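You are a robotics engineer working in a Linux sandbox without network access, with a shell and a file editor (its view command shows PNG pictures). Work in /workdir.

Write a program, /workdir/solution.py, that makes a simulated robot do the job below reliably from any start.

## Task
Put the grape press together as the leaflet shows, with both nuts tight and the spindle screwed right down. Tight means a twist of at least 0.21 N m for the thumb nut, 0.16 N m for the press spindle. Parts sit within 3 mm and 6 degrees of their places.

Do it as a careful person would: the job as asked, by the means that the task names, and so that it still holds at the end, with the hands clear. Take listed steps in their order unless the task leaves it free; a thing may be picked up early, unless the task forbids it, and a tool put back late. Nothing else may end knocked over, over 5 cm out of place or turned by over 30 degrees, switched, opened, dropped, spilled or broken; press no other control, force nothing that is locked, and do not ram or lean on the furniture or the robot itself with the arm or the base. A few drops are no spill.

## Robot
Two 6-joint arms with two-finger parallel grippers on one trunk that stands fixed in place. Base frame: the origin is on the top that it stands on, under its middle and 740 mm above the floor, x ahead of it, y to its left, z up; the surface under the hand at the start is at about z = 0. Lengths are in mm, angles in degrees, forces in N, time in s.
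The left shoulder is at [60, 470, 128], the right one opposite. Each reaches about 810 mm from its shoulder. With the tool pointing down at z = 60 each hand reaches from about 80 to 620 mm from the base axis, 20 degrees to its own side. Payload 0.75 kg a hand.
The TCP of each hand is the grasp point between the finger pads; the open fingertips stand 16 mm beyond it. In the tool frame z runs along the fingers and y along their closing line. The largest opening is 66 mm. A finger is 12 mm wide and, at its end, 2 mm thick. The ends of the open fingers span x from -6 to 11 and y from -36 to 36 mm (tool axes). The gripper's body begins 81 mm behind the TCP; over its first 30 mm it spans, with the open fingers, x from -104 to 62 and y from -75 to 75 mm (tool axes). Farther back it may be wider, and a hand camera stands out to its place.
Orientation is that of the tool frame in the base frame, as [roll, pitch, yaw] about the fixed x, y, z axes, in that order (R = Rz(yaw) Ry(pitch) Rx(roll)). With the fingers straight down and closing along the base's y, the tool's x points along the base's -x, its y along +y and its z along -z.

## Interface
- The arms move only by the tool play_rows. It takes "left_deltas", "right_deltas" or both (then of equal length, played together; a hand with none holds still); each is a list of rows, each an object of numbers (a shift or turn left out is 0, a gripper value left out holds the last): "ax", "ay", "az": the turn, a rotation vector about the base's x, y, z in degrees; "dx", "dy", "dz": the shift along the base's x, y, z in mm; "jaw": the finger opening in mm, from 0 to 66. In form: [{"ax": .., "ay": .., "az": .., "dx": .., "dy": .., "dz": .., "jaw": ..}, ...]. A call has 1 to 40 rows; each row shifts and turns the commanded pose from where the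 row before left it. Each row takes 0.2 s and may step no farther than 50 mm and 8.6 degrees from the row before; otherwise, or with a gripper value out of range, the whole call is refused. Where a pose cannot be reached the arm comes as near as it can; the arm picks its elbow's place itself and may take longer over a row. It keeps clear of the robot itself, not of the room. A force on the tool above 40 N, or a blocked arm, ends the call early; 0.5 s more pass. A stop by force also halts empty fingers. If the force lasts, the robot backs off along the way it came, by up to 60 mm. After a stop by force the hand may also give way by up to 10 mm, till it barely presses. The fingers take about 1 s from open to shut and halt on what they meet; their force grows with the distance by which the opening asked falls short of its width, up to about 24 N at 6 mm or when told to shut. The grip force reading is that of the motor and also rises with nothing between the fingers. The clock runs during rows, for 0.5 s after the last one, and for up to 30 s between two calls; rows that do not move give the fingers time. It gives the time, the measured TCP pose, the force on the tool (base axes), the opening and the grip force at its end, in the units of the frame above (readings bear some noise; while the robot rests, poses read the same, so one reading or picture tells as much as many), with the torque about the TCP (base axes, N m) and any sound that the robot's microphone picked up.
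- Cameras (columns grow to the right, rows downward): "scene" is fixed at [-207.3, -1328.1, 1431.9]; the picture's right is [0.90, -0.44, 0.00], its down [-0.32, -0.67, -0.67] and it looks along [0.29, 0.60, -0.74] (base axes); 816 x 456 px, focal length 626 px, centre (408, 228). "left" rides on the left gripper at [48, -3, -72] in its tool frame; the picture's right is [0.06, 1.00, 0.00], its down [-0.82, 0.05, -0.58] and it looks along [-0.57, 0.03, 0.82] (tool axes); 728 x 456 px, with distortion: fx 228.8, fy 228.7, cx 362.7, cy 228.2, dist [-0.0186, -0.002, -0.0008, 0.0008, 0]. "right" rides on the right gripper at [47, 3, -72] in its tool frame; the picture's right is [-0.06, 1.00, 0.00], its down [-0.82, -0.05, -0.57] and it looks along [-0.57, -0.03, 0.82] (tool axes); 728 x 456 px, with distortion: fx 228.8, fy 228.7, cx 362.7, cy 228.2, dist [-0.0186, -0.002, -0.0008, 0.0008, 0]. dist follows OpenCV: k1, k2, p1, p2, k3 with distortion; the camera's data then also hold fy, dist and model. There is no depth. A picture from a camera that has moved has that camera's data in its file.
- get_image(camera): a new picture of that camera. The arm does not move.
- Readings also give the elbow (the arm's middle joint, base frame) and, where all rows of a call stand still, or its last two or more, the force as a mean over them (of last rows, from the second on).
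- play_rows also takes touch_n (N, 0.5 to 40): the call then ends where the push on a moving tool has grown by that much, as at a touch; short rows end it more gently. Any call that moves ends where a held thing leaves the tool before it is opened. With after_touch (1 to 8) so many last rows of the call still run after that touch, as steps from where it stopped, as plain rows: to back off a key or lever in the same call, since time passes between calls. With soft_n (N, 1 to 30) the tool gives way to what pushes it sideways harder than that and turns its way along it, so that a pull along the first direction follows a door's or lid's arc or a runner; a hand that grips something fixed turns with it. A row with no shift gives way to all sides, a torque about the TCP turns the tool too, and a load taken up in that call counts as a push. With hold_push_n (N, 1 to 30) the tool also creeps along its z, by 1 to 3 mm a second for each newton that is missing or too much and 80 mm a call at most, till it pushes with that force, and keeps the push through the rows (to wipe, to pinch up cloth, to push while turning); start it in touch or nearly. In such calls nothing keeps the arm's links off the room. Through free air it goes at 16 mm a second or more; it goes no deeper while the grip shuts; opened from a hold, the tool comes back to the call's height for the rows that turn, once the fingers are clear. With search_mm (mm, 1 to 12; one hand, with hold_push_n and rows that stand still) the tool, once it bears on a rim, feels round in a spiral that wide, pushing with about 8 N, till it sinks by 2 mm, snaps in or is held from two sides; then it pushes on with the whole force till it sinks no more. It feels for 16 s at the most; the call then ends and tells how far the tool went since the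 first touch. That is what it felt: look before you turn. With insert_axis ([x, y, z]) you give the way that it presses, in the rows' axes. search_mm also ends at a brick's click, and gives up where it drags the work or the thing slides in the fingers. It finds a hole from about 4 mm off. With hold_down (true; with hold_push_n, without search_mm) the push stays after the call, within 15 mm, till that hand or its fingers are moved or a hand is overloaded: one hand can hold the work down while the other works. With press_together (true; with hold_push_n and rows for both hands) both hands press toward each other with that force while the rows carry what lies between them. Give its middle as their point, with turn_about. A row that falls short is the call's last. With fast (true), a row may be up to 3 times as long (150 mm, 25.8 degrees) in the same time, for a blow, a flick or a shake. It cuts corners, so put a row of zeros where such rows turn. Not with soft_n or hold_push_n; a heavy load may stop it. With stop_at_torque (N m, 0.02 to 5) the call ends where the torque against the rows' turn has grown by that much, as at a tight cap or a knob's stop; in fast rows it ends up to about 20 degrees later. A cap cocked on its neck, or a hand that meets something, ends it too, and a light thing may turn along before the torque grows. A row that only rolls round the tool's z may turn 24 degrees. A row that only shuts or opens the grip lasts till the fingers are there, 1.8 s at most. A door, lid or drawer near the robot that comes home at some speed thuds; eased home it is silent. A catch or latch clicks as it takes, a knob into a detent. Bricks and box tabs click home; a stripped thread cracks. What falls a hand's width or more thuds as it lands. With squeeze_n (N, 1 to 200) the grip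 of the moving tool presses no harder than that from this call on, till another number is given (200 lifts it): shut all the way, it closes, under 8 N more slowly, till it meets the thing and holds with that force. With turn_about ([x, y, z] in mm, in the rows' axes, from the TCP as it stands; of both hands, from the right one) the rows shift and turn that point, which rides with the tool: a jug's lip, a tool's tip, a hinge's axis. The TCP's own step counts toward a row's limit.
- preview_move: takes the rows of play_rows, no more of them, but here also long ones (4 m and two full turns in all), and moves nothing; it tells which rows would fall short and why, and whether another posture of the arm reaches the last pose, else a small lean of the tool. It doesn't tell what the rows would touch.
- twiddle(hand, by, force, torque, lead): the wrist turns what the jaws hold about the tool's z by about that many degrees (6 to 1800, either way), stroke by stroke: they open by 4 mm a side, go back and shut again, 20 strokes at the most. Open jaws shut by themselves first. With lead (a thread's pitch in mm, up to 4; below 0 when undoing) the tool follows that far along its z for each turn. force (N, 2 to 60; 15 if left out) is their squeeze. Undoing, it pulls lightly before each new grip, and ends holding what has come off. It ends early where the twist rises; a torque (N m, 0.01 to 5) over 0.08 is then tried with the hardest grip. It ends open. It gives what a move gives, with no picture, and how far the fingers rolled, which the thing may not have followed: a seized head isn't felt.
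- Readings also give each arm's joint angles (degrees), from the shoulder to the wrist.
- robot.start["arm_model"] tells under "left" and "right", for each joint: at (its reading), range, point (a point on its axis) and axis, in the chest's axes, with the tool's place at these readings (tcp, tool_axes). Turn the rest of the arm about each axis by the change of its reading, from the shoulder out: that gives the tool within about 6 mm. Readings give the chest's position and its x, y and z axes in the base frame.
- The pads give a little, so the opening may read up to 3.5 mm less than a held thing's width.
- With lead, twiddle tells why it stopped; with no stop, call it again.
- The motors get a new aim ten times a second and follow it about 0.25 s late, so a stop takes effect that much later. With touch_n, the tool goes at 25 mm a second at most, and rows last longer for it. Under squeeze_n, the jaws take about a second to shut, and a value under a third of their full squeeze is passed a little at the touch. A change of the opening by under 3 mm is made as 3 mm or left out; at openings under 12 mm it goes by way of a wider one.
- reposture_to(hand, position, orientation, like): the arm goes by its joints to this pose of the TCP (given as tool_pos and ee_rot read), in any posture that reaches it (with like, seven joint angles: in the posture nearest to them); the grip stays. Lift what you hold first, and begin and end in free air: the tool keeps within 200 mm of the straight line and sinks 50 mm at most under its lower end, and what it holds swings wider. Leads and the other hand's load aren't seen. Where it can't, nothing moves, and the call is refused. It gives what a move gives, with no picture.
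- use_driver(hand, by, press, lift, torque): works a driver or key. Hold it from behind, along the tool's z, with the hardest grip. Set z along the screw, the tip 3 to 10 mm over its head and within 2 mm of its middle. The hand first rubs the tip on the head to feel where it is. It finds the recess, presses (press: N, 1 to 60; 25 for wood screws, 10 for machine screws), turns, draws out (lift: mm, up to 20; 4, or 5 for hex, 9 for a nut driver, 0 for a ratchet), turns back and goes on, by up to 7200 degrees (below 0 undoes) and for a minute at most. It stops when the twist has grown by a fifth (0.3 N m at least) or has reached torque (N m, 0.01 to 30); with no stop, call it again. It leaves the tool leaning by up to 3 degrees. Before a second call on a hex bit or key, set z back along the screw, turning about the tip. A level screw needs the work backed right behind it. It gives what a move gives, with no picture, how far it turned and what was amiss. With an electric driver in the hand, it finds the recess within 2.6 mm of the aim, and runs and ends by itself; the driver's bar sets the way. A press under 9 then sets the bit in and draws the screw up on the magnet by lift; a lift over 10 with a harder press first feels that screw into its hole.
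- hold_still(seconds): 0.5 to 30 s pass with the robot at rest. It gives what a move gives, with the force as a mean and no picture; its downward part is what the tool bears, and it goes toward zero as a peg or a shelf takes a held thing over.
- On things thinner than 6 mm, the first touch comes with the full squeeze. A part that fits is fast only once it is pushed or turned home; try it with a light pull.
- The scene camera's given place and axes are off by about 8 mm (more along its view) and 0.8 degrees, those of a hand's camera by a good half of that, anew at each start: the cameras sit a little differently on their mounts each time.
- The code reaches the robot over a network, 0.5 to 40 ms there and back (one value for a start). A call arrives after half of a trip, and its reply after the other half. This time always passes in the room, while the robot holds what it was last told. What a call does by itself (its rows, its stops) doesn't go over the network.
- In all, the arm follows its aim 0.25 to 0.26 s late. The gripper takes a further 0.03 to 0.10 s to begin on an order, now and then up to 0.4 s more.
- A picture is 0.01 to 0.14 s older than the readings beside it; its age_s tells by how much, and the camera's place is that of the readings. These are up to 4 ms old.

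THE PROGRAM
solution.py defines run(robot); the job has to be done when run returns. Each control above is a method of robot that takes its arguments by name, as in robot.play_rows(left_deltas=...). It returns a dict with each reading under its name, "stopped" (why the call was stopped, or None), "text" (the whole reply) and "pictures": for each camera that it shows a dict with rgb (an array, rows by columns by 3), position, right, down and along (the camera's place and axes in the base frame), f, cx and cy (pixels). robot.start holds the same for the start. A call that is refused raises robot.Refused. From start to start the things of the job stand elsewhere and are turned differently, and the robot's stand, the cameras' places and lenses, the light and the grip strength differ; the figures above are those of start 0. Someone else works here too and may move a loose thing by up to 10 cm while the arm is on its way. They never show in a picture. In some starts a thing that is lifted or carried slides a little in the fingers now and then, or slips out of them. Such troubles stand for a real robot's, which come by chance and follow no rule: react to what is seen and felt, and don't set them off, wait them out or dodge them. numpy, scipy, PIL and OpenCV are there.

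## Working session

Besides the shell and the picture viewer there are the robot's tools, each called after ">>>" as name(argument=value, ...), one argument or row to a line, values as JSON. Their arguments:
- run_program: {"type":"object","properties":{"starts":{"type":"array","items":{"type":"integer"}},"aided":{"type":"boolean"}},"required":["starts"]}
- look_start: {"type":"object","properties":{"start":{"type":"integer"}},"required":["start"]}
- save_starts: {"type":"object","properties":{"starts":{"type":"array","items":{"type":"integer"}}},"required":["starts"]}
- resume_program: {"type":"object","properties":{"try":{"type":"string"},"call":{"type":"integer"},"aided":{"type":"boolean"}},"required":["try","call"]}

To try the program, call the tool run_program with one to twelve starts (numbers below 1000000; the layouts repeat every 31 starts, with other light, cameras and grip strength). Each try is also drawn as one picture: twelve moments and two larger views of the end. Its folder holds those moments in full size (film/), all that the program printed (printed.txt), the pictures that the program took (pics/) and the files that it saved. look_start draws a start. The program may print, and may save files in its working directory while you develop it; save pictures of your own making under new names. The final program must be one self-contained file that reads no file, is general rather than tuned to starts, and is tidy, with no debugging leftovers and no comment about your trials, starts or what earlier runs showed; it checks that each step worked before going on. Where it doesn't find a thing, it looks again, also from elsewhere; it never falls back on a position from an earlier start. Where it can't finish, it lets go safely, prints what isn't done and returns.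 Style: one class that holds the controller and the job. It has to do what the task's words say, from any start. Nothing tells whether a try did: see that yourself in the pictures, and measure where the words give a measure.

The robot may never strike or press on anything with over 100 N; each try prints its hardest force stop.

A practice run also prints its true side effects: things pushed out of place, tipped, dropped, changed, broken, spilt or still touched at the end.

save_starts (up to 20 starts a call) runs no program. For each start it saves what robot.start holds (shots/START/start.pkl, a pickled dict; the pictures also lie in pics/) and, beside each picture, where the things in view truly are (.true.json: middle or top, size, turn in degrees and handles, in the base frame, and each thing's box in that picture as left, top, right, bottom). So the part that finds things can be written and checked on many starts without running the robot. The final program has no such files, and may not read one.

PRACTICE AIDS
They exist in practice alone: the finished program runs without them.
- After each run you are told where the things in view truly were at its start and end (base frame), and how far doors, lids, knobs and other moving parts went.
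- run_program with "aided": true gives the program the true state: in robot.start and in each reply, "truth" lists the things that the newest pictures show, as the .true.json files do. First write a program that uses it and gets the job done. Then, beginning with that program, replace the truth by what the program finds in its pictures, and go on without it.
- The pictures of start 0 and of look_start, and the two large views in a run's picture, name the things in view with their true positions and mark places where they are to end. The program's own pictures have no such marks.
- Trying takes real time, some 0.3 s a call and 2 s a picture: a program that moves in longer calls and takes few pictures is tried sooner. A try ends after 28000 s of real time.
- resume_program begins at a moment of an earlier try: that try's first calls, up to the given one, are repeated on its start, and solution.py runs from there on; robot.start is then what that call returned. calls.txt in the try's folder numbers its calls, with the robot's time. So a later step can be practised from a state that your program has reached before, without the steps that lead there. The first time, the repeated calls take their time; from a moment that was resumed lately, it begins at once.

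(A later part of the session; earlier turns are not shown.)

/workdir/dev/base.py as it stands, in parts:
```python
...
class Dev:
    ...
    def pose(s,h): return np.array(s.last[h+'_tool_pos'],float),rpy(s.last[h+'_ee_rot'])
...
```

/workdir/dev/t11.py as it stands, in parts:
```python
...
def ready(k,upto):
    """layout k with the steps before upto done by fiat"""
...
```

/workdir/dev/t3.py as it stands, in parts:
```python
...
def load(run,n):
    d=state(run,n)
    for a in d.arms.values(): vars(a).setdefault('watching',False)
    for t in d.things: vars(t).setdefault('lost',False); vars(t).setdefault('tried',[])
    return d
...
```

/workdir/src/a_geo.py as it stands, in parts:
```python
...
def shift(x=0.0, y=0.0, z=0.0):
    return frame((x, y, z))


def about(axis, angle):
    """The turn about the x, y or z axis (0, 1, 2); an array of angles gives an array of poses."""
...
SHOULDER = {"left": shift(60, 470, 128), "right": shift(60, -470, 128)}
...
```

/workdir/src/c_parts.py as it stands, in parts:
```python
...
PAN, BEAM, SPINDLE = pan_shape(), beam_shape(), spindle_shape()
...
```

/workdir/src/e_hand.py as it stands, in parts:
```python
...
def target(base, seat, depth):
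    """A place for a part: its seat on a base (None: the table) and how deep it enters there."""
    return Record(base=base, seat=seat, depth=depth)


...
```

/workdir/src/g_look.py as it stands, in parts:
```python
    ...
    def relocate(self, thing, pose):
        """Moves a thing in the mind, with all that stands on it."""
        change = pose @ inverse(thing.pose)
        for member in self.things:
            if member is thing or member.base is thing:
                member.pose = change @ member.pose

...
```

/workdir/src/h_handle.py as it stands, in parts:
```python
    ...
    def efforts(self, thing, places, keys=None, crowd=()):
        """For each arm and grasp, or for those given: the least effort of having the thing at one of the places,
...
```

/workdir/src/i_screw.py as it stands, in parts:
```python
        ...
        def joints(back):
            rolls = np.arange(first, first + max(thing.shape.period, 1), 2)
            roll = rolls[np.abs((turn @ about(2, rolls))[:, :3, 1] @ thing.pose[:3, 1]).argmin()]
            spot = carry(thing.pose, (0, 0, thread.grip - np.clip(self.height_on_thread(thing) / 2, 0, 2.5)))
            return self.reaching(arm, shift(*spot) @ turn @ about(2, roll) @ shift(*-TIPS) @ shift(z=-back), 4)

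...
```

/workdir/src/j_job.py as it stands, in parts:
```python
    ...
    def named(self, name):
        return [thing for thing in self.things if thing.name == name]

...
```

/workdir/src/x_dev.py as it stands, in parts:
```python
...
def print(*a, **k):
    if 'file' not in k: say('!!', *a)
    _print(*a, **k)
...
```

View /workdir/tmp/a.png

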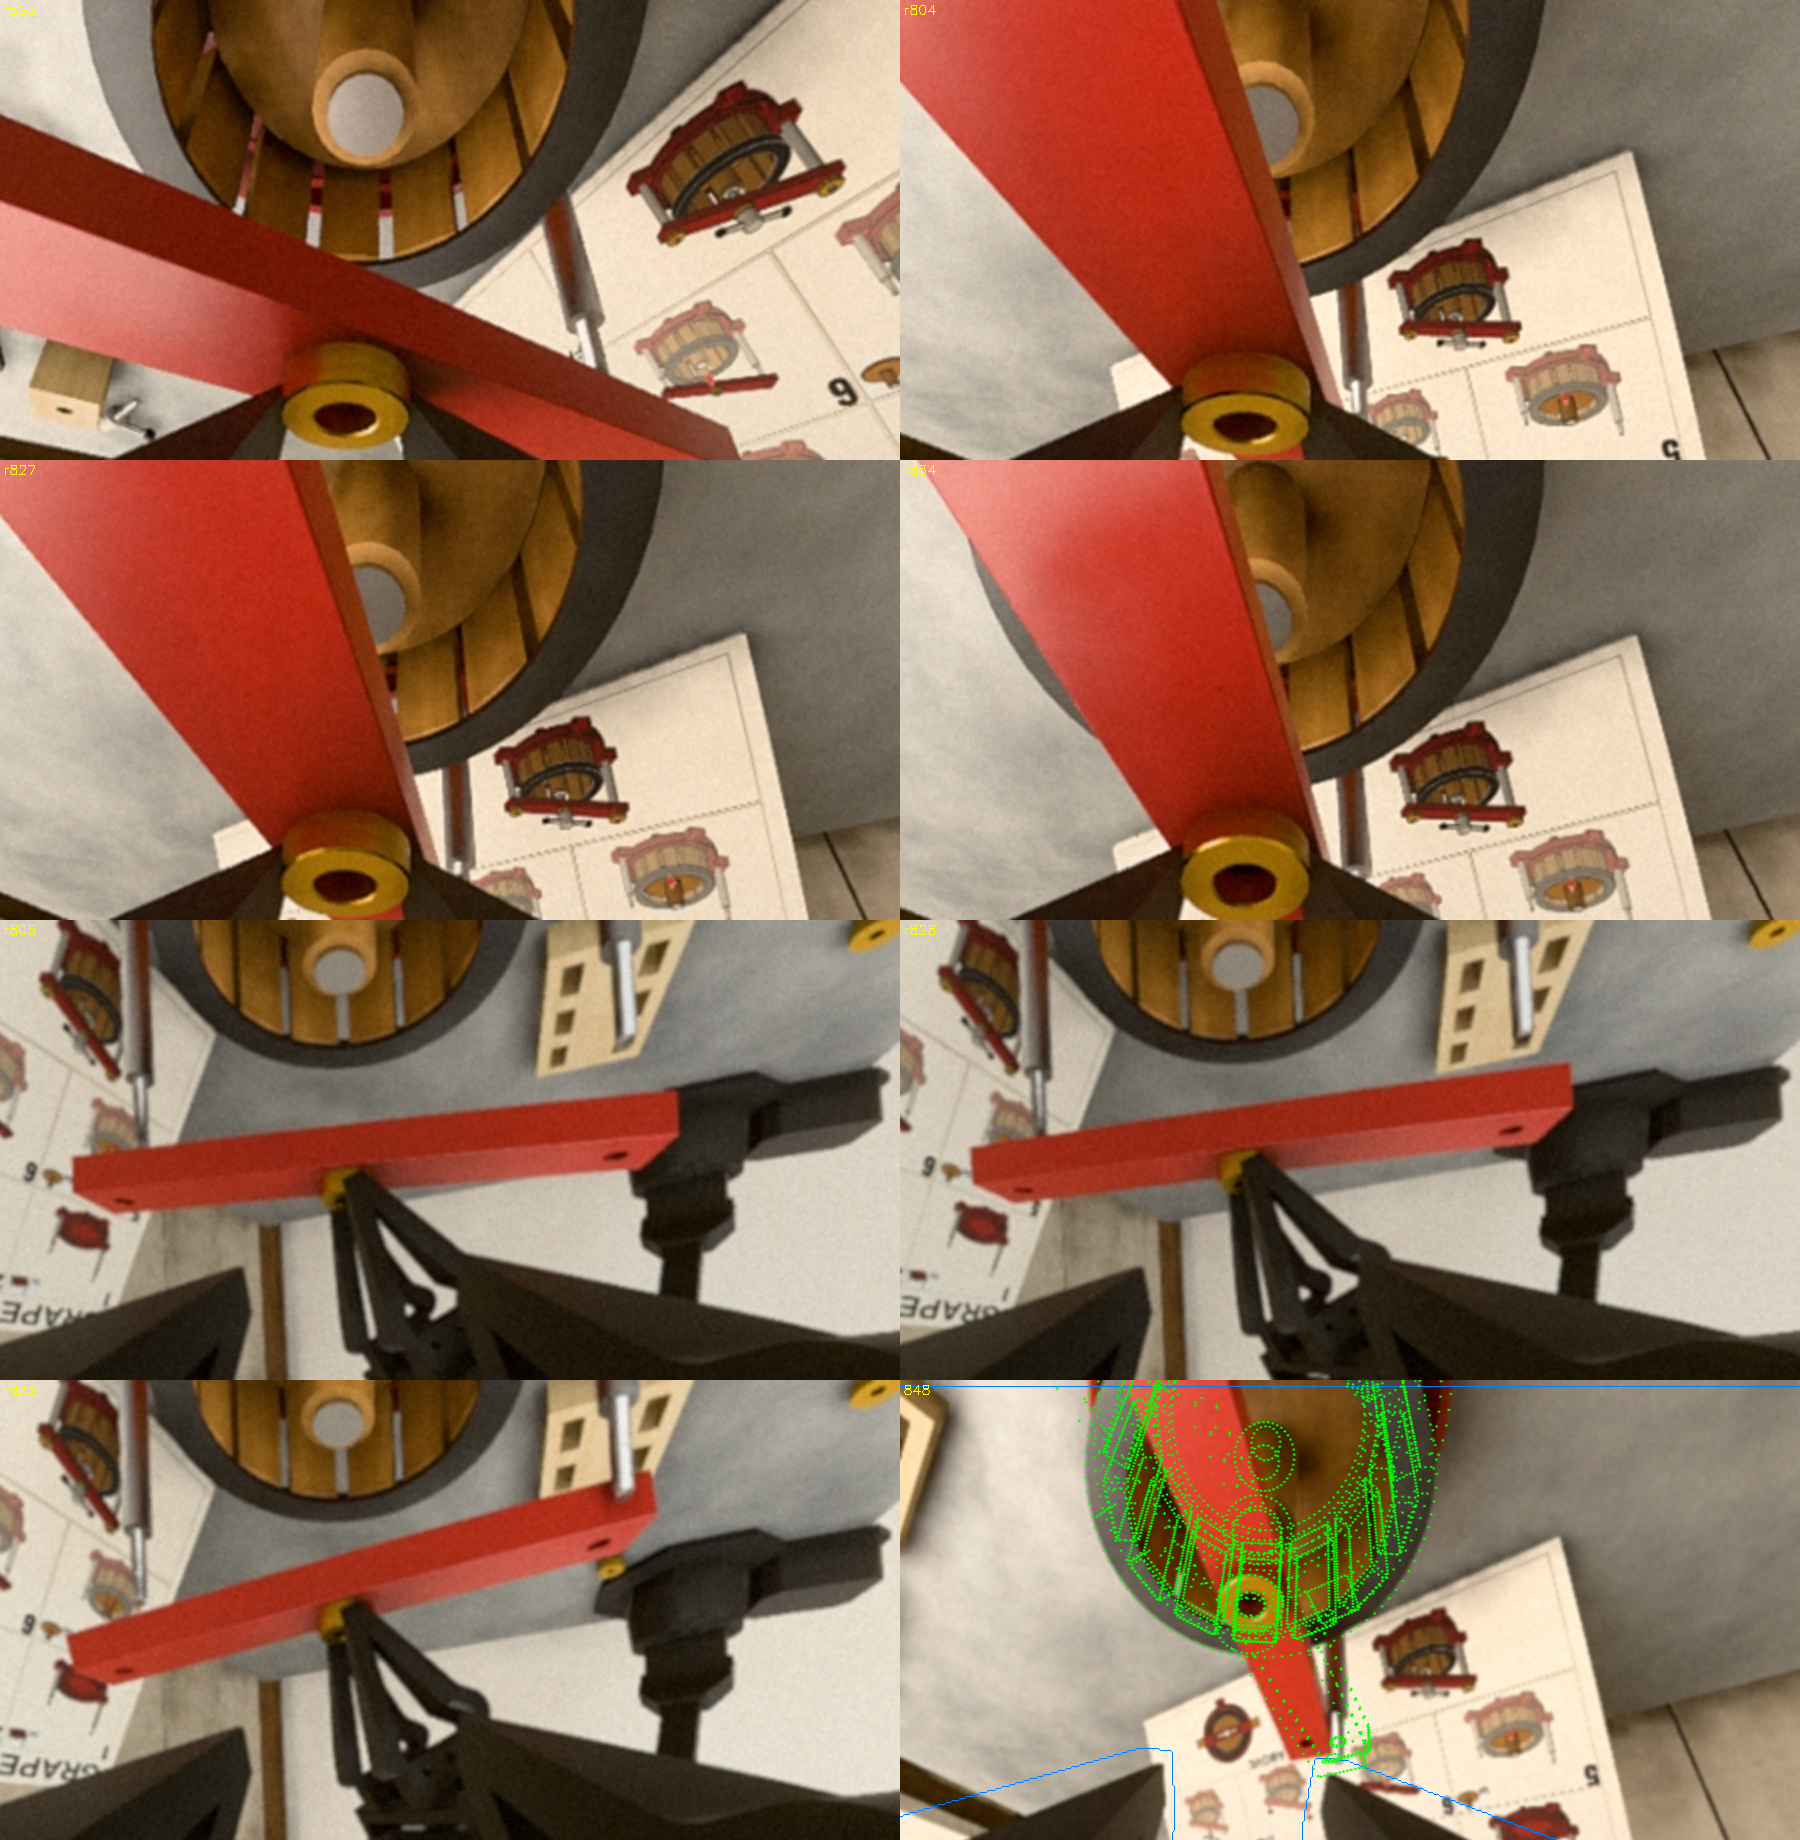

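```bash
cd /workdir/dev; export OMP_NUM_THREADS=1; cat > t14.py <<'E'
from t12 import *
d=ready(7,'beam'); t=d.named('beam')[0]
d.things[:]=[x for x in d.things if x is d.pan or x.base is d.pan or x is t or x.name=='leaflet']; lf=d.named('leaflet')[0]; rel=lf.pose[:3,3]-d.pan.pose[:3,3]
for x in (300,370,436):
  for y in (-140,-70,-30,0,30,100):
    row=[]
    for yaw in (-12,0,12,90):
        d.relocate(d.pan,shift(x,y)@about(2,yaw)); lf.pose=shift(*(d.pan.pose[:3,3]+rel-lf.pose[:3,3]))@lf.pose; t.pose=shift(200,420)
        tab=d.efforts(t,[target(d.pan,shift(z=150),38)],[(s,n) for s in SHOULDER for n in range(9)])
        k=min(tab,key=lambda k:tab[k][0],default=None); row.append(f'{k[0][0]}{BEAM.grasps[k[1]].lean}:{tab[k][0]:.1f}' if k else '--')
    print(x,y,row)
E
python t14.py
```

```text
300 -140 ['r0:0.3', 'r0:0.3', 'r0:0.2', 'r0:0.2']
300 -70 ['r0:0.3', 'r0:0.3', 'r0:0.2', 'r0:0.2']
300 -30 ['r0:0.4', 'r0:0.3', 'r0:0.2', 'r0:0.2']
300 0 ['l10:1.5', 'r10:1.7', 'r10:1.4', 'r10:0.5']
300 30 ['l0:0.3', 'l0:0.4', 'l0:0.4', 'l0:0.3']
300 100 ['l0:0.3', 'l0:0.3', 'l0:0.4', 'l0:0.2']
370 -140 ['r0:0.3', 'r0:0.2', 'r0:0.2', 'r0:0.2']
370 -70 ['r0:0.4', 'r0:0.3', 'r0:0.3', 'r0:0.3']
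370 -30 ['r20:1.4', 'r20:1.1', 'r10:0.8', 'r10:0.7']
370 0 ['l20:1.3', 'r30:2.3', 'r20:1.2', 'r20:0.9']
370 30 ['l10:0.8', 'l20:1.1', 'l20:1.5', 'l10:0.7']
370 100 ['l0:0.2', 'l0:0.3', 'l0:0.3', 'l0:0.2']
436 -140 ['r0:0.3', 'r0:0.2', 'r0:0.1', 'r0:0.3']
436 -70 ['r20:1.3', 'r20:1.0', 'r20:0.9', 'r20:1.0']
436 -30 ['r30:3.3', 'r30:1.6', 'r30:1.4', 'r30:1.4']
436 0 ['l30:1.6', '--', 'r30:1.6', 'r30:1.6']
436 30 ['l30:1.3', 'l30:1.6', 'l30:3.4', 'l30:1.4']
436 100 ['l10:0.5', 'l10:0.6', 'l10:0.8', 'l10:0.7']
```

```bash
cd /workdir/dev; ./lg 041_start7 "== on thumb nut call 843" 200 | grep -v "truth" | sed -n '14,75p'
```

```text
870   wind -117>112 True twist 0.07 tips [-117.5   -0.5  177.7] F [-0.7, -2.4, 0.8] T [0.15, -0.42, 0.07] g 26.8
872   wind -117>112 True twist 0.05 tips [-116.5   -0.3  178.3] F [4.9, 2.4, 1.8] T [0.02, -0.2, 0.05] g 26.8
874   gauge [-115.7   -0.7  171. ] change [-0.  -0.8]
875   wind -117>112 True twist 0.05 tips [-116.4   -0.6  178.3] F [3.2, 1.9, 2.6] T [0.1, -0.29, 0.05] g 26.8
877   wind -116>112 True twist 0.05 tips [-116.    -0.4  178.1] F [2.1, 1.6, 0.3] T [0.1, -0.33, 0.05] g 26.8
879   gauge [-115.6   -0.7  169.3] change [-0.1 -0.5]
882 play_rows stopped in row 28 (right hand): the torque grew by the amount asked; the commanded pose is | stopped in row 28 (right hand): the torque grew by the amount asked; the commanded pose is no
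882   wind -117>37 False twist -0.23 tips [-115.2   -1.9  176.6] F [-1.5, 0.1, -0.2] T [0.06, -0.12, -0.23] g 26.8
885   gauge [-115.6   -0.7  167.3] change [ 0.  -0.1]
!! Setback: the fingers did not get round the thumb nut.
895 RECOVER
== trouble call 895 t=1635 cpu=236
== recovered call 898 t=1638 cpu=236
== on thumb nut call 898 t=1638 cpu=236
898 stance right 0
899 reposture_to  | 
905   gauge [-115.8   -0.8  167.3] change [0.5 2. ]
908   gauge [-115.9   -0.8  169.1] change [ 0.  -2.6]
909 play_rows stopped in row 6 (right hand): the torque grew by the amount asked; the commanded pose is  | stopped in row 6 (right hand): the torque grew by the amount asked; the commanded pose is now
909   wind -117>-97 False twist -0.22 tips [-117.1   -1.8  176.8] F [0.4, 1, -0.2] T [0.04, 0.02, -0.22] g 26.8
912   gauge [-115.9   -0.8  171.2] change [2.4 3.9]
921   wind -13>-10 True twist 0.08 tips [-114.3   -0.6  178.9] F [3.1, 3.1, 0.8] T [-0.07, 0.08, 0.08] g 27.0
922   wind -10>-7 True twist 0.24 tips [-114.7   -0.3  178.9] F [3.3, 3.5, -0.5] T [-0.12, 0.06, 0.24] g 26.8
923   wind -7>-4 True twist 0.28 tips [-114.6   -0.2  179. ] F [-6, -2.4, -3] T [0.09, -0.28, 0.29] g 27.0
924   wind -4>-1 True twist 0.34 tips [-114.8   -0.   179.2] F [-2.9, -0.9, -0.8] T [0.09, -0.23, 0.35] g 27.0
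925   wind -1>2 True twist 0.43 tips [-114.9    0.2  179.2] F [-0.6, 1.5, 0.1] T [-0.13, 0.06, 0.43] g 27.0
== thumb nut call 928 t=1679 cpu=241
929 pick spindle right at [ 278.7 -670.6   12.5] w 9 tilt 178 cost 3.4 to [ 428.4 -103.6  139.8]
930 reposture_to  | 
940   gap 9.0
943   sight False grip change [ 0.3  0.2  0.3 -0.4  0.7  0.2] on base [  1.1   1.3 195.3   1.2  -0.7  89.8] tilt 1.1
946   sight True grip change [ 0.3  0.4  0.1 -3.   0.7  0.2] on base [  3.6   6.3 192.6   3.6  -2.5  89.9] tilt 3.7
949   sight True grip change [ 0.2  0.3  0.3 -2.2  0.7  0.2] on base [ -0.5   0.8 182.4   0.3   0.3  90.2] tilt 0.3
952   line_up 3 calls; miss [ 0.3 -0.3  0. ] ang [ 0.3 -0.4  0. ] 
953   height 32.0 of 38.5 off [0.4 1.7] F [-0.8, -5.2, 0] gap 9.0
954   height -1.5 of 38.5 off [-0.1  1.5] F [-0.9, -0.3, 3.8] gap 9.0
== spindle call 961 t=1762 cpu=275
== on spindle call 961 t=1762 cpu=275
961 stance right 8
969   gauge [ -0.4   0.7 138.6] change [-0.3  6.1]
971   gauge [ -0.4   0.7 138.2] change [-0.9  0.5]
973   wind -50>87 True twist 0.04 tips [ -1.7  -1.2 198.8] F [2.6, 2.1, 3.3] T [-0.28, 0.1, 0.02] g 27.2
976   wind -92>87 True twist 0.07 tips [ -1.6  -1.5 201.6] F [4.9, 2.4, 1.8] T [-0.21, 0.1, 0.06] g 27.5
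979   wind -94>88 True twist 0.08 tips [ -1.2  -0.9 197.8] F [1.5, -0.8, -0.2] T [-0.4, 0.21, 0.06] g 27.2
981   gauge [ -0.4   0.7 136.3] change [1.4 0.4]
983   wind -92>87 True twist 0.06 tips [ -1.   -1.4 199.1] F [9.6, 5.5, 6.9] T [-0.4, 0.11, 0.03] g 27.5
986   wind -92>87 True twist 0.07 tips [ -1.   -1.6 197.6] F [3.7, 1.5, 0.4] T [-0.27, 0.06, 0.05] g 27.5
989   wind -94>87 True twist 0.06 tips [ -1.   -1.1 196.5] F [2.9, -0.3, -0.2] T [-0.35, 0.06, 0.04] g 27.2
991   gauge [ -0.4   0.7 133.8] change [0.6 0.2]
993   wind -92>88 True twist 0.05 tips [ -1.2  -1.4 197.9] F [6.8, 3.4, 5.2] T [-0.17, 0.16, 0.05] g 27.5
996   wind -94>88 True twist 0.08 tips [ -1.3  -1.4 195.3] F [2.7, 0.7, 0.4] T [-0.18, -0.14, 0.06] g 27.5
999   wind -92>87 True twist 0.06 tips [ -1.   -1.2 194.4] F [7.2, 4.5, 1.8] T [-0.37, 0.12, 0.04] g 27.5
1001   gauge [ -0.4   0.7 131.3] change [ 0.5 -0.4]
1003   wind -92>88 True twist 0.04 tips [ -1.1  -1.4 195.5] F [11.9, 9.9, 10.2] T [-0.42, 0.35, 0.03] g 27.5
1006   wind -92>87 True twist 0.06 tips [ -1.1  -1.3 193.5] F [5.5, 3.2, 2] T [-0.36, 0.03, 0.03] g 27.5
1009 play_rows stopped in row 32 (right hand): the torque grew by the amount asked; the commanded pose is | stopped in row 32 (right hand): the torque grew by the amount asked; the commanded pose is n
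1009   wind -94>86 False twist -0.26 tips [ -0.7  -1.  193. ] F [5, 4.2, 6.8] T [-0.55, 0.51, -0.28] g 27.5
1012   gauge [ -0.4   0.7 129.1] change [ 0.6 -0.5]
!! Setback: the fingers did not get round the spindle.
1033 RECOVER
== trouble call 1033 t=2005 cpu=286
== recovered call 1036 t=2008 cpu=286
```

```bash
cd /workdir/dev; for r in 041_start7 041_start12; do echo $r; grep -B3 "sight False" ../runs/$r/log.txt | grep "group" | cut -c1-100 | head -24; done; grep "BEAM" ../runs/041_start7/log.txt | cut -c1-110; awk '$1>=882 && $1<=895 || $1>=1009 && $1<=1033' ../runs/041_start7/trace.txt | cut -c1-150
```

```text
041_start7
    fit 517 group 0.49/0.44 d [-1.1  1.2 -0.4  0.1 -0.1  0.1] at [ 428.  -102.4   -0.4]
    fit 517 group 0.49/0.44 d [-1.1  1.2 -0.4  0.1 -0.1  0.1] at [ 427.9 -102.4   -0.4]
    fit 547 group 0.22/0.22 d [-0.  -0.7 -1.6 -0.1  0.  -0.5] at [ 429.4 -101.9   -1.6]
    fit 547 group 0.25/0.21 d [-0.3 -0.9 -1.7 -0.2  0.2 -0.6] at [ 429.6 -102.2   -1.7]
    fit 629 group 0.49/0.75 d [-0.9  0.7 -1.9 -0.  -0.2  0.3] at [ 427.8 -102.8   -1.9]
    fit 629 group 0.51/0.75 d [-1.5  0.8 -3.   0.1 -0.2  0.2] at [ 427.7 -103.3   -3. ]
    fit 943 group 0.31/0.09 d [ 0.4 -0.1 -0.3 -0.2 -0.6 -0. ] at [ 429.1 -101.7   -0.3]
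    fit 943 group 0.33/0.09 d [ 0.2  2.4  1.9 -0.1 -1.1  0. ] at [ 426.6 -101.7    1.9]
041_start12
    fit 505 group 0.49/0.35 d [-0.2 -0.  -0.2  0.2  0.  -0.1] at [336.8 -62.5  -0.2]
    fit 505 group 0.50/0.35 d [-0.3  0.1 -0.3  0.4  0.1 -0.2] at [336.7 -62.3  -0.3]
    fit 555 group 0.24/0.23 d [-0.3 -0.4 -1.3  0.2  0.2 -0.9] at [335.7 -63.4  -1.3]
    fit 555 group 0.23/0.24 d [ 0.5  0.1 -1.   0.1 -0.1 -0.6] at [336.5 -63.   -1. ]
    fit 802 group 0.46/0.39 d [ 1.3 -0.4 -1.9 -0.4  0.1  0. ] at [337.8 -62.4  -1.9]
    fit 802 group 0.48/0.39 d [ 2.1 -0.3 -3.  -0.3  0.  -0. ] at [338.6 -62.4  -3. ]
    fit 892 group 0.49/0.34 d [-0.4 -0.2 -0.7  0.5  0.1  0. ] at [336.3 -61.6  -0.7]
    fit 892 group 0.50/0.35 d [ 0.1  0.1 -0.9  0.8 -0.1  0. ] at [336.8 -61.2  -0.9]
    fit 893 group 0.52/0.63 d [-0.4 -1.4 -1.7  0.  -0.2 -1.1] at [336.2 -62.7  -1.7]
    fit 982 group 0.33/0.06 d [-2.6 -0.5 -1.5 -0.2  0.  -0.4] at [334.  -61.9  -1.5]
    fit 982 group 0.36/0.08 d [ 2.2 -1.5  4.6  1.1  0.8 -1.8] at [338.7 -63.2   4.6]
    fit 984 group 0.34/0.06 d [-2.3 -1.  -2.5  0.1  0.1 -0.3] at [334.2 -62.4  -2.5]
    fit 984 group 0.43/0.07 d [ 0.4 -4.9  0.  -0.6 -0.4 -0.1] at [336.7 -66.5   0. ]
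    fit 985 group 0.24/0.11 d [ 6.2 15.5  4.  -0.2  0.2  3.2] at [343.7 -46.5   4. ]
    fit 573 BEAM 0.78/0.78 d [ 0.2 -0.7  0.3 -0.1  0.2 -0.2] at [440.9 293.7  -1.9]
    fit 580 BEAM 0.61/0.38 d [ 0.5 -0.3  0.8  0.4  0.8  0. ] at [ 130.3 -128.2   21.7]
    fit 580 BEAM 0.62/0.42 d [-0.5 -0.8 -1.1 -0.7  0.   0.1] at [ 129.7 -129.    19.8]
    fit 591 BEAM 0.68/0.76 d [ 0.7 -0.1 -0.2  0.1  0.  -0.1] at [ 129.7 -127.3   -2.1]
    fit 597 BEAM 0.72/0.57 d [-1.   0.2  0.3 -0.2 -0.1 -0.3] at [ 429.7 -103.6  213.5]
    fit 599 BEAM 0.81/0.59 d [ 0.5  0.3 -0.2  0.1 -0.1 -0.3] at [ 429.3 -102.4  190.5]
    fit 607 BEAM 0.83/0.59 d [ 0.4  0.4 -0.1  0.3  0.4 -0.3] at [ 430.9 -103.6  191.6]
    fit 615 BEAM 0.81/0.69 d [-1.8  0.4 -0.5  0.1  0.4  0.3] at [ 427.9 -103.7  149. ]
    fit 615 BEAM 0.70/0.70 d [-1.7  0.6 -3.4  0.2 -1.6  0.3] at [ 427.7 -103.6  152.1]
    fit 615 BEAM 0.67/0.70 d [-2.   0.6 -9.8  0.2 -1.5  0.3] at [ 427.7 -103.9  152.7]
882 play_ r 40 d [   0.     0.     0.    -5.9   -2.1 -229.4] p [ 417.6 -228.4  191.7] q [33.9 16.2 75.4  0.3 91.1 37.4] F [-1.5, 0.1, -0.2] T [0.06, -
883 play_ r 1 d [ 0.1 -0.1 11.3  1.  -1.4 -0. ] p [ 417.6 -228.4  191.5] q [33.9 16.2 75.4  0.3 91.1 37.1] F [5.1, 4.0, -2.5] T [-0.07, 0.24, -0.15] g
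884 play_ r 7 d [ 0.   0.   0.   0.8  0.3 49.5] p [ 418.  -228.   196.3] q [ 33.6  16.1  74.6   1.1  91.7 -13.3] F [-3.2, -1.3, -5.4] T [0.14, -0.18, 
886 play_ r 4 d [-2.7 -1.7 -0.9  0.2  1.1  0.8] p [ 417.3 -228.   196.5] q [ 33.3  16.1  74.7   1.8  91.8 -14.6] F [7.7, 5.3, 1.2] T [0.02, -0.19, -0.
887 play_ r 4 d [-1.5 -0.4 -1.2  0.5  0.6  1.1] p [ 414.4 -230.5  193.7] q [ 32.9  16.1  75.3   2.6  92.2 -16. ] F [-2.9, -1.8, -4.2] T [0.05, -0.24, 
888 play_ r 4 d [ 3.7  3.7 -0.4 -1.9 -1.1 -1.5] p [ 418.8 -225.7  199. ] q [ 33.9  16.6  73.4   0.7  92.5 -13.5] F [-3.0, -2.3, -2.2] T [0.14, -0.2, -
889 play_ r 4 d [-4.1 -2.6 -1.8  0.4  1.2  0.8] p [ 413.5 -228.9  192.6] q [ 33.7  16.6  74.7   1.3  93.  -14.7] F [-4.1, -2.7, -4.1] T [0.04, -0.26, 
890 play_ r 4 d [ 3.5  2.4 -0.2 -0.1 -1.9 -0.9] p [ 416.3 -227.1  195.9] q [ 34.2  15.8  75.2   0.3  91.3 -13.3] F [-1.6, -1.5, -2.0] T [0.11, -0.07, 
891 play_ r 4 d [-3.9 -2.5 -0.9  0.1  0.9  0.8] p [ 412.1 -228.9  191.2] q [ 34.1  15.8  76.1   0.5  91.6 -14. ] F [2.3, 1.7, -0.5] T [-0.03, -0.03, -
892 play_ r 4 d [ 4.7  2.7  0.4  0.4 -0.  -1.4] p [ 418.5 -227.5  196.1] q [ 33.6  16.4  74.2   1.1  92.  -13. ] F [-3.7, -3.3, -3.5] T [0.08, -0.23, 
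893 play_ r 4 d [-3.1 -2.6 -0.8  0.1  1.   0.5] p [ 415.7 -228.2  193.8] q [ 33.6  16.4  74.7   1.3  92.3 -13.4] F [2.1, 2.0, -0.9] T [0.07, -0.21, -0
894 play_ r 4 d [ 2.3  3.1 -0.2 -1.2 -0.8  1.3] p [ 417.1 -225.9  195.8] q [ 34.3  16.7  73.9   0.1  92.5 -14.3] F [1.9, 1.6, -0.7] T [0.09, -0.22, -0
895 play_ r 4 d [-3.4 -1.7 -0.7  0.1  0.7  0.8] p [ 413.5 -226.9  192. ] q [ 34.3  16.7  74.6   0.4  92.8 -14.9] F [0.7, 1.8, -1.7] T [0.07, -0.24, -0
1009 play_ r 32 d [   0.     0.     0.    16.2   14.1 -180.3] p [ 422.9 -117.5  206.8] q [44.5 27.  55.9 -0.8 91.6 85.5] F [5.0, 4.2, 6.8] T [-0.55, 0
1010 play_ r 1 d [-0.8 -0.9 13.6  1.1 -1.2  0. ] p [ 423.  -117.5  206.8] q [44.5 27.  55.9 -0.8 91.6 85.5] F [1.0, 0.9, -8.9] T [-0.14, 0.3, -0.19] g
1011 play_ r 27 d [ -6.2  -0.2  27.5 -16.8 -15.3 178.4] p [ 415.9 -119.9  253.1] q [ 44.7  28.4  44.4  -0.4 102.1 -94.6] F [-5.4, -5.5, -2.5] T [0.0, 
1013 play_ r 4 d [ 0.7 -0.8 -4.1 -0.4  0.2  0.4] p [ 416.1 -119.9  248.6] q [ 44.7  28.4  45.3  -0.5 101.6 -95.3] F [-3.8, -4.6, -2.6] T [0.05, 0.02, 
1014 play_ r 4 d [-6.9 -6.9  1.4 -2.7  2.7  0.7] p [ 409.4 -126.4  249.8] q [ 44.7  29.5  43.1  -0.5 106.1 -96. ] F [-10.7, -11.4, -7.7] T [0.12, -0.1
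1015 play_ r 4 d [ 6.2  6.8 -2.1  2.7 -2.7 -1.3] p [ 416.7 -119.4  239.5] q [ 44.7  28.9  46.2  -0.5 101.1 -95.1] F [-5.4, -4.6, -5.0] T [0.09, -0.1, 
1016 play_ r 4 d [-3.4 -4.   1.5 -2.2  2.   0.8] p [ 412.3 -123.9  249.8] q [ 44.7  29.7  42.8  -0.6 105.4 -95.7] F [-9.9, -9.6, -7.7] T [0.14, -0.13,
1017 play_ r 4 d [ 3.3  4.1 -1.   2.3 -2.2 -1. ] p [ 416.2 -119.6  243.6] q [ 44.7  28.3  46.4  -0.5 100.8 -94.6] F [-7.7, -6.5, -7.0] T [0.15, -0.17,
1018 play_ r 4 d [-4.9 -5.2  2.  -2.1  2.1  0.5] p [ 410.1 -125.6  250.7] q [ 44.7  28.6  44.4  -0.5 104.7 -94.9] F [-11.1, -10.4, -8.2] T [0.11, -0.2
1019 play_ r 4 d [ 5.2  5.1 -1.1  2.2 -2.3  0.5] p [ 415.8 -119.8  242.7] q [ 44.7  28.   47.2  -0.5 100.3 -95.5] F [-4.8, -4.8, -5.0] T [0.03, -0.14,
1020 play_ r 4 d [ 0.2  0.4  1.1  0.3 -0.1 -1. ] p [ 416.2 -119.3  246.9] q [ 44.7  28.   46.4  -0.5 100.6 -94.4] F [-8.2, -8.1, -7.3] T [0.14, -0.19,
1021 play_ r 4 d [-5.9 -5.8  0.5 -2.3  2.3  0.3] p [ 410.4 -125.1  252. ] q [ 44.7  28.5  44.5  -0.6 104.4 -94.8] F [-7.0, -5.7, -3.7] T [0.09, -0.2, 
1022 play_ r 4 d [ 6.   5.8 -1.1  2.1 -2.3  0.5] p [ 416.7 -118.9  243.2] q [ 44.7  28.3  46.7  -0.6 100.4 -95.4] F [-2.3, -2.0, -3.5] T [0.02, -0.07,
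1023 play_ r 10 d [  2.5   2.5 -23.5   0.    0.1  -0.6] p [ 418.6 -117.1  222.5] q [ 44.7  27.3  52.2  -0.4  95.4 -94.8] F [-6.6, -7.5, -6.1] T [0.17,
1024 play_ r 4 d [-6.3 -6.3  1.  -2.   2.1  0.7] p [ 411.8 -123.5  228.3] q [ 44.7  27.4  50.8  -0.4  99.2 -95.3] F [-9.1, -9.8, -6.5] T [0.14, -0.19,
1025 play_ r 4 d [ 6.4  6.7 -1.1  2.1 -2.2  0.4] p [ 419.  -116.7  220.1] q [ 44.7  27.5  52.4  -0.4  95.2 -96. ] F [-6.2, -4.9, -4.1] T [0.12, -0.21,
1026 play_ r 4 d [-5.2 -5.6  1.1 -2.   1.9  0.7] p [ 412.8 -123.2  225. ] q [ 44.7  27.6  51.3  -0.5  98.6 -96.3] F [-8.6, -8.1, -5.3] T [0.2, -0.12, 
1027 play_ r 4 d [ 5.3  5.6 -1.   2.  -1.9 -1.9] p [ 418.8 -116.3  219.1] q [ 44.8  27.5  52.7  -0.5  94.9 -94.7] F [-1.1, -2.4, -1.8] T [0.04, -0.16,
1028 play_ r 4 d [-5.2 -4.9  0.8 -1.8  1.8  0.6] p [ 413.2 -121.5  226.7] q [ 44.8  27.6  50.9  -0.4  98.6 -95.2] F [-9.7, -9.2, -6.0] T [0.12, -0.16,
1029 play_ r 4 d [ 5.2  4.8 -1.   1.7 -1.8  0.5] p [ 419.1 -116.2  218.8] q [ 44.8  27.6  52.6  -0.5  95.  -95.7] F [0.0, -0.2, -1.7] T [0.02, -0.11, 
1030 play_ r 4 d [-4.7 -4.6  1.2 -1.9  1.8  0.6] p [ 413.5 -122.   226.4] q [ 44.8  27.7  50.8  -0.6  98.6 -96.2] F [-9.5, -9.7, -5.7] T [0.14, -0.17,
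1031 play_ r 4 d [ 4.8  4.5 -1.   2.  -1.8 -1.7] p [ 418.8 -116.1  218.8] q [ 44.7  27.5  52.7  -0.4  95.  -94.4] F [2.0, 2.0, 0.8] T [-0.12, 0.03, -0
1032 play_ r 4 d [-5.2 -4.4  1.  -1.7  1.9  0.4] p [ 413.2 -121.3  226.7] q [ 44.7  27.6  50.9  -0.3  98.5 -94.9] F [-10.3, -8.8, -7.3] T [0.11, -0.2,
1033 play_ r 4 d [ 5.1  4.5 -1.   1.8 -1.8  0.6] p [ 419.2 -117.   218.7] q [ 44.6  27.5  52.7  -0.3  95.  -95.5] F [-3.3, -3.1, -3.4] T [0.17, -0.2, 
```

```bash
cd /workdir/dev; python - <<'E'
import pickle,numpy as np
np.set_printoptions(precision=1,suppress=True,linewidth=220)
J=pickle.load(open('/workdir/runs/041_start7/joints.pkl','rb'))
for j in J:
    if 1023<=j['n']<=1029 or 884<=j['n']<=895: print(j['n'],'q0',j['q0'][:5],'aim',j['aims'][0][:5] if j['n'] not in(1023,884) else '','last',j['a'][:5],'q',j['q'][:5])
E
awk '/wind -94>86 False/{c++} c' ../runs/041_start7/log.txt | grep -v "truth\|stopped" | head -24 | cut -c1-170
```

```text
884 q0 [33.9 16.1 75.4  0.3 91.1] aim  last [33.9 14.9 75.   0.3 91.1] q [33.6 16.  74.7  1.1 91.7]
886 q0 [33.6 16.  74.7  1.1 91.7] aim [33.9 14.9 75.7  0.3 91.1] last [33.5 14.8 75.4  1.1 91.6] q [33.3 15.9 74.8  1.7 91.7]
887 q0 [33.3 15.9 74.8  1.7 91.7] aim [33.5 14.8 76.3  1.1 91.6] last [33.3 14.7 75.8  1.8 91.6] q [32.8 16.  75.4  2.6 92.3]
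888 q0 [32.8 16.  75.4  2.6 92.3] aim [34.6 16.9 73.5 -0.5 91.6] last [34.4 15.8 74.1 -0.4 92.2] q [33.9 16.5 73.5  0.8 92.5]
889 q0 [33.9 16.5 73.5  0.8 92.5] aim [34.4 15.8 75.6 -0.4 92.2] last [34.  15.4 75.2  0.5 92.4] q [33.7 16.5 74.7  1.3 93. ]
890 q0 [33.7 16.5 74.7  1.3 93. ] aim [34.8 14.1 76.  -0.9 90.5] last [34.5 15.2 75.4 -0.6 90.8] q [34.1 15.7 75.2  0.3 91.3]
891 q0 [34.1 15.7 75.2  0.3 91.3] aim [34.5 15.2 76.8 -0.6 90.8] last [34.3 14.8 76.3 -0.  91.1] q [34.1 15.7 76.2  0.6 91.6]
892 q0 [34.1 15.7 76.2  0.6 91.6] aim [33.8 16.7 74.3 -0.  91.1] last [34.1 15.7 74.8  0.3 91.4] q [33.6 16.3 74.3  1.1 92. ]
893 q0 [33.6 16.3 74.3  1.1 92. ] aim [34.1 15.7 75.8  0.3 91.4] last [33.8 15.4 75.4  0.9 91.9] q [33.6 16.3 74.7  1.3 92.3]
894 q0 [33.6 16.3 74.7  1.3 92.3] aim [34.8 17.2 73.8 -1.  91.9] last [34.6 16.2 74.3 -0.6 92.2] q [34.3 16.6 74.   0.2 92.5]
895 q0 [34.3 16.6 74.   0.2 92.5] aim [34.6 16.2 75.5 -0.6 92.2] last [34.5 15.8 75.1 -0.2 92.3] q [34.3 16.6 74.7  0.5 92.8]
1023 q0 [ 44.7  28.1  46.8  -0.5 100.3] aim  last [44.8 24.9 56.5 -0.5 91.1] q [44.7 27.2 52.4 -0.4 95.4]
1024 q0 [44.7 27.2 52.4 -0.4 95.4] aim [44.8 24.9 56.6 -0.5 91.1] last [44.7 25.3 55.5 -0.4 94.6] q [44.7 27.4 50.8 -0.4 99.2]
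1025 q0 [44.7 27.4 50.8 -0.4 99.2] aim [44.7 23.2 57.6 -0.4 90. ] last [44.7 24.9 56.5 -0.4 90.9] q [44.7 27.4 52.5 -0.4 95.2]
1026 q0 [44.7 27.4 52.5 -0.4 95.2] aim [44.7 24.9 56.2 -0.4 90.9] last [44.7 25.5 55.1 -0.4 94.4] q [44.7 27.4 51.4 -0.5 98.6]
1027 q0 [44.7 27.4 51.4 -0.5 98.6] aim [44.9 23.2 57.6 -0.4 90. ] last [44.8 24.9 56.5 -0.5 91. ] q [44.8 27.3 52.8 -0.5 94.9]
1028 q0 [44.8 27.3 52.8 -0.5 94.9] aim [44.8 24.9 56.4 -0.5 91. ] last [44.8 25.4 55.4 -0.5 94.1] q [44.8 27.6 50.9 -0.4 98.6]
1029 q0 [44.8 27.6 50.9 -0.4 98.6] aim [44.6 23.2 57.6 -0.5 90. ] last [44.7 24.9 56.5 -0.5 90.9] q [44.7 27.6 52.5 -0.4 95.2]
1009   wind -94>86 False twist -0.26 tips [ -0.7  -1.  193. ] F [5.0, 4.2, 6.8] T [-0.55, 0.51, -0.28] g 27.5
    fit 1012 group 0.57/0.79 d [-0.2 -0.1 -1.3 -0.4  0.  -0.2] at [ 429.3 -103.5   -1.3]
    fit 1012 SPINDLE 0.52/0.99 d [ 0.2  0.1  0.8 -0.6  0.3 -0.3] at [ 427.7 -103.9  127.8]
1012   gauge [ -0.4   0.7 129.1] change [ 0.6 -0.5]
!! Setback: the fingers did not get round the spindle.
1033 RECOVER
== trouble call 1033 t=2005 cpu=286
== recovered call 1036 t=2008 cpu=286
== on spindle call 1036 t=2008 cpu=286
1036 stance right 6
1037 reposture_to  | 
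    fit 1039 group 0.52/0.52 d [ 0.4  0.3 -1.2 -0.3 -0.1 -0. ] at [ 429.  -103.    -1.2]
    fit 1039 SPINDLE 0.45/0.99 d [ 0.4  0.2 -0.5  0.  -0.1  0.2] at [ 427.6 -104.2  127.3]
    fit 1039 SPINDLE 0.32/1.00 d [ 0.5  0.1 -2.   0.1  0.7  0.4] at [ 427.5 -104.1  131.8]
    fit 1039 SPINDLE 0.29/0.96 d [-0.2  0.   0.  -0.4 -1.3 -0.1] at [ 427.9 -103.6  140.8]
    fit 1042 group 0.45/0.70 d [ 0.3  0.5 -1.4 -0.3  0.1 -0.2] at [ 428.8 -103.2   -1.4]
    fit 1042 SPINDLE 0.58/0.77 d [ 0.3 -0.   0.8 -0.1  0.1 -1.9] at [ 427.4 -104.4  128.1]
1042   gauge [ -0.9   0.8 129.4] change [ 0.8 -1.9]
    fit 1044 group 0.59/0.74 d [ 0.2  0.3 -1.4 -0.3 -0.   0. ] at [ 429.  -103.2   -1.4]
    fit 1044 SPINDLE 0.49/0.96 d [-0.   0.1 -0.9 -0.2  0.1 -0.9] at [ 427.6 -104.2  127.1]
1044   gauge [ -0.9   0.8 128.5] change [-1.  -0.9]
1047   wind -90>-87 False twist -0.31 tips [  2.    2.  192.6] F [4.3, 3.9, 10.0] T [-0.03, 0.29, -0.3] g 27.0
    fit 1050 group 0.57/0.72 d [ 0.  -0.3 -1.2 -0.2  0.   0.1] at [ 429.3 -103.2   -1.2]
    fit 1050 SPINDLE 0.51/0.96 d [ 0.1  0.2  0.8 -0.5  0.2  3.1] at [ 427.9 -104.3  128.1]
```

```bash
cd /workdir/dev; grep -h "stopped in row" ../runs/041_start*/log.txt | sed 's/.*| //' | cut -c1-330 | sort | uniq | head -3; python - <<'E'
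import pickle,numpy as np
np.set_printoptions(precision=1,suppress=True,linewidth=220)
for r in ('041_start7','041_start12','038_start0'):
  J=pickle.load(open(f'/workdir/runs/{r}/joints.pkl','rb')); print(r)
  for i,j in enumerate(J):
    if not j['ok']:
        print('  ',j['n'],'before a-q',(j['a0']-j['q0'])[:5],'F',j['F'])
        for k in J[i+1:i+4]: print('       ',k['n'],'a-q',(k['a']-k['q'])[:5],'dq',(k['q']-k['q0'])[:5],k['opt'])
E
```

```text
stopped in row 26 (right hand): the torque grew by the amount asked; the commanded pose is now the measured one
stopped in row 28 (right hand): the torque grew by the amount asked; the commanded pose is now the measured one
stopped in row 32 (right hand): the torque grew by the amount asked; the commanded pose is now the measured one
041_start7
   783 before a-q [ 0.  -1.5 -0.2 -0.1 -0.1] F [-4.6, 4.9, -0.7]
        784 a-q [-0.  -1.4 -0.4 -0.  -0. ] dq [ 0. -0. -0.  0.  0.] {}
        785 a-q [-0.  -1.3 -0.2 -0.3  0.1] dq [ 0.  -0.  -0.2  0.3 -0.2] {'jaw': 40}
        787 a-q [ 0.2 -0.4 -0.1 -0.2 -0.1] dq [-0.2 -1.3  0.6  0.2  0.1] {}
   882 before a-q [-0.  -1.3 -0.3  0.   0. ] F [-1.5, 0.1, -0.2]
        883 a-q [-0.  -1.3 -0.4  0.  -0.1] dq [ 0.  0.  0. -0. -0.] {}
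        884 a-q [ 0.3 -1.2  0.4 -0.8 -0.7] dq [-0.4 -0.1 -0.8  0.8  0.6] {'jaw': 40}
        886 a-q [ 0.2 -1.1  0.5 -0.7 -0.1] dq [-0.3 -0.1  0.2  0.7 -0. ] {}
   909 before a-q [ 0.  -0.9 -0.5 -0.1 -0.1] F [0.4, 1.0, -0.2]
        910 a-q [ 0.1 -1.  -0.4 -0.1  0.2] dq [-0.  -0.1  0.1  0.  -0.2] {}
        911 a-q [-0.4 -1.   0.9  1.3 -1.2] dq [ 0.5  0.  -1.3 -1.5  1.4] {'jaw': 40}
        913 a-q [-0.4 -1.1  0.8  1.2 -0.7] dq [-0.   0.8 -1.1  0.5  0.7] {}
   1009 before a-q [-0.  -1.  -0.8  0.1  0.2] F [5.0, 4.2, 6.8]
        1010 a-q [ 0.1 -1.4 -0.2 -0.1 -0.1] dq [-0.   0.  -0.   0.1  0. ] {}
        1011 a-q [ 0.1 -2.9  6.   0.  -5.6] dq [  0.2   1.5 -11.6   0.4  10.6] {'jaw': 45}
        1013 a-q [ 0.  -2.7  5.6 -0.1 -5.3] dq [-0.  -0.1  1.   0.  -0.6] {}
   1047 before a-q [-0.  -1.4 -0.3 -0.  -0.1] F [4.3, 3.9, 10.0]
        1048 a-q [ 0.  -1.4 -0.3 -0.  -0.3] dq [-0.  0. -0.  0.  0.] {}
        1049 a-q [-0.   0.3 -0.   0.1 -0.1] dq [ 0.   0.2 -6.4 -0.1  5.4] {'jaw': 45}
        1051 a-q [-0.  -1.4  0.1  0.  -0.3] dq [ 0.   0.   0.9 -0.   0.1] {}
041_start12
   952 before a-q [ 0.  -1.1 -0.4  0.1  0.1] F [2.5, 4.3, 5.0]
        953 a-q [ 0.1 -1.2 -0.4 -0.1 -0.2] dq [-0.1  0.  -0.1  0.1  0.1] {}
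        954 a-q [ 0.2 -1.2  0.4 -0.7 -0.5] dq [-0.1 -0.  -0.8  0.6  0.3] {'jaw': 40}
        956 a-q [ 0.2 -1.1  0.4 -0.6 -0.3] dq [-0.1 -0.1  0.2  0.6  0.2] {}
038_start0
   689 before a-q [ 0.2 -0.8 -0.4 -0.3 -0. ] F [0.1, 0.9, 0.4]
        693 a-q [ 0.1 -0.3 -0.8 -0.2  0.2] dq [ 25.8  14.7 -85.6 -64.4  71.7] {}
        695 a-q [-0.1 -0.7 -0.1  0.  -0.2] dq [-16.2  11.5  -3.7  -0.2  -8.3] {}
        697 a-q [ 0.  -1.6 -0.2  0.1 -0.1] dq [ 12.9 -29.7  43.8  -0.1 -14.3] {}
   790 before a-q [ 0.1 -1.  -1.   0.1  0.5] F [4.1, 4.0, 5.5]
        791 a-q [ 0.  -1.4 -0.3  0.  -0.1] dq [ 0. -0.  0. -0. -0.] {}
        792 a-q [-0.2  0.   0.8  0.  -0.5] dq [-0.3  1.  -8.3  0.   6.2] {'jaw': 45}
        794 a-q [ 0.1 -1.4  0.6  0.  -0. ] dq [-0.1  0.1  0.9  0.  -0. ] {}
   898 before a-q [ 0.  -1.5 -0.1 -0.1 -0.4] F [-0.4, -0.7, 0.1]
        899 a-q [ 0.1 -1.4 -0.3 -0.1 -0.1] dq [-0.   0.  -0.   0.1  0. ] {}
        900 a-q [ 0.3 -1.1  0.6 -1.1 -0.7] dq [-0.2 -0.3 -0.9  1.   0.7] {'jaw': 40}
        902 a-q [ 0.2 -1.4  0.7 -0.9 -0.8] dq [-0.2 -0.   0.7  0.9  0.8] {}
```

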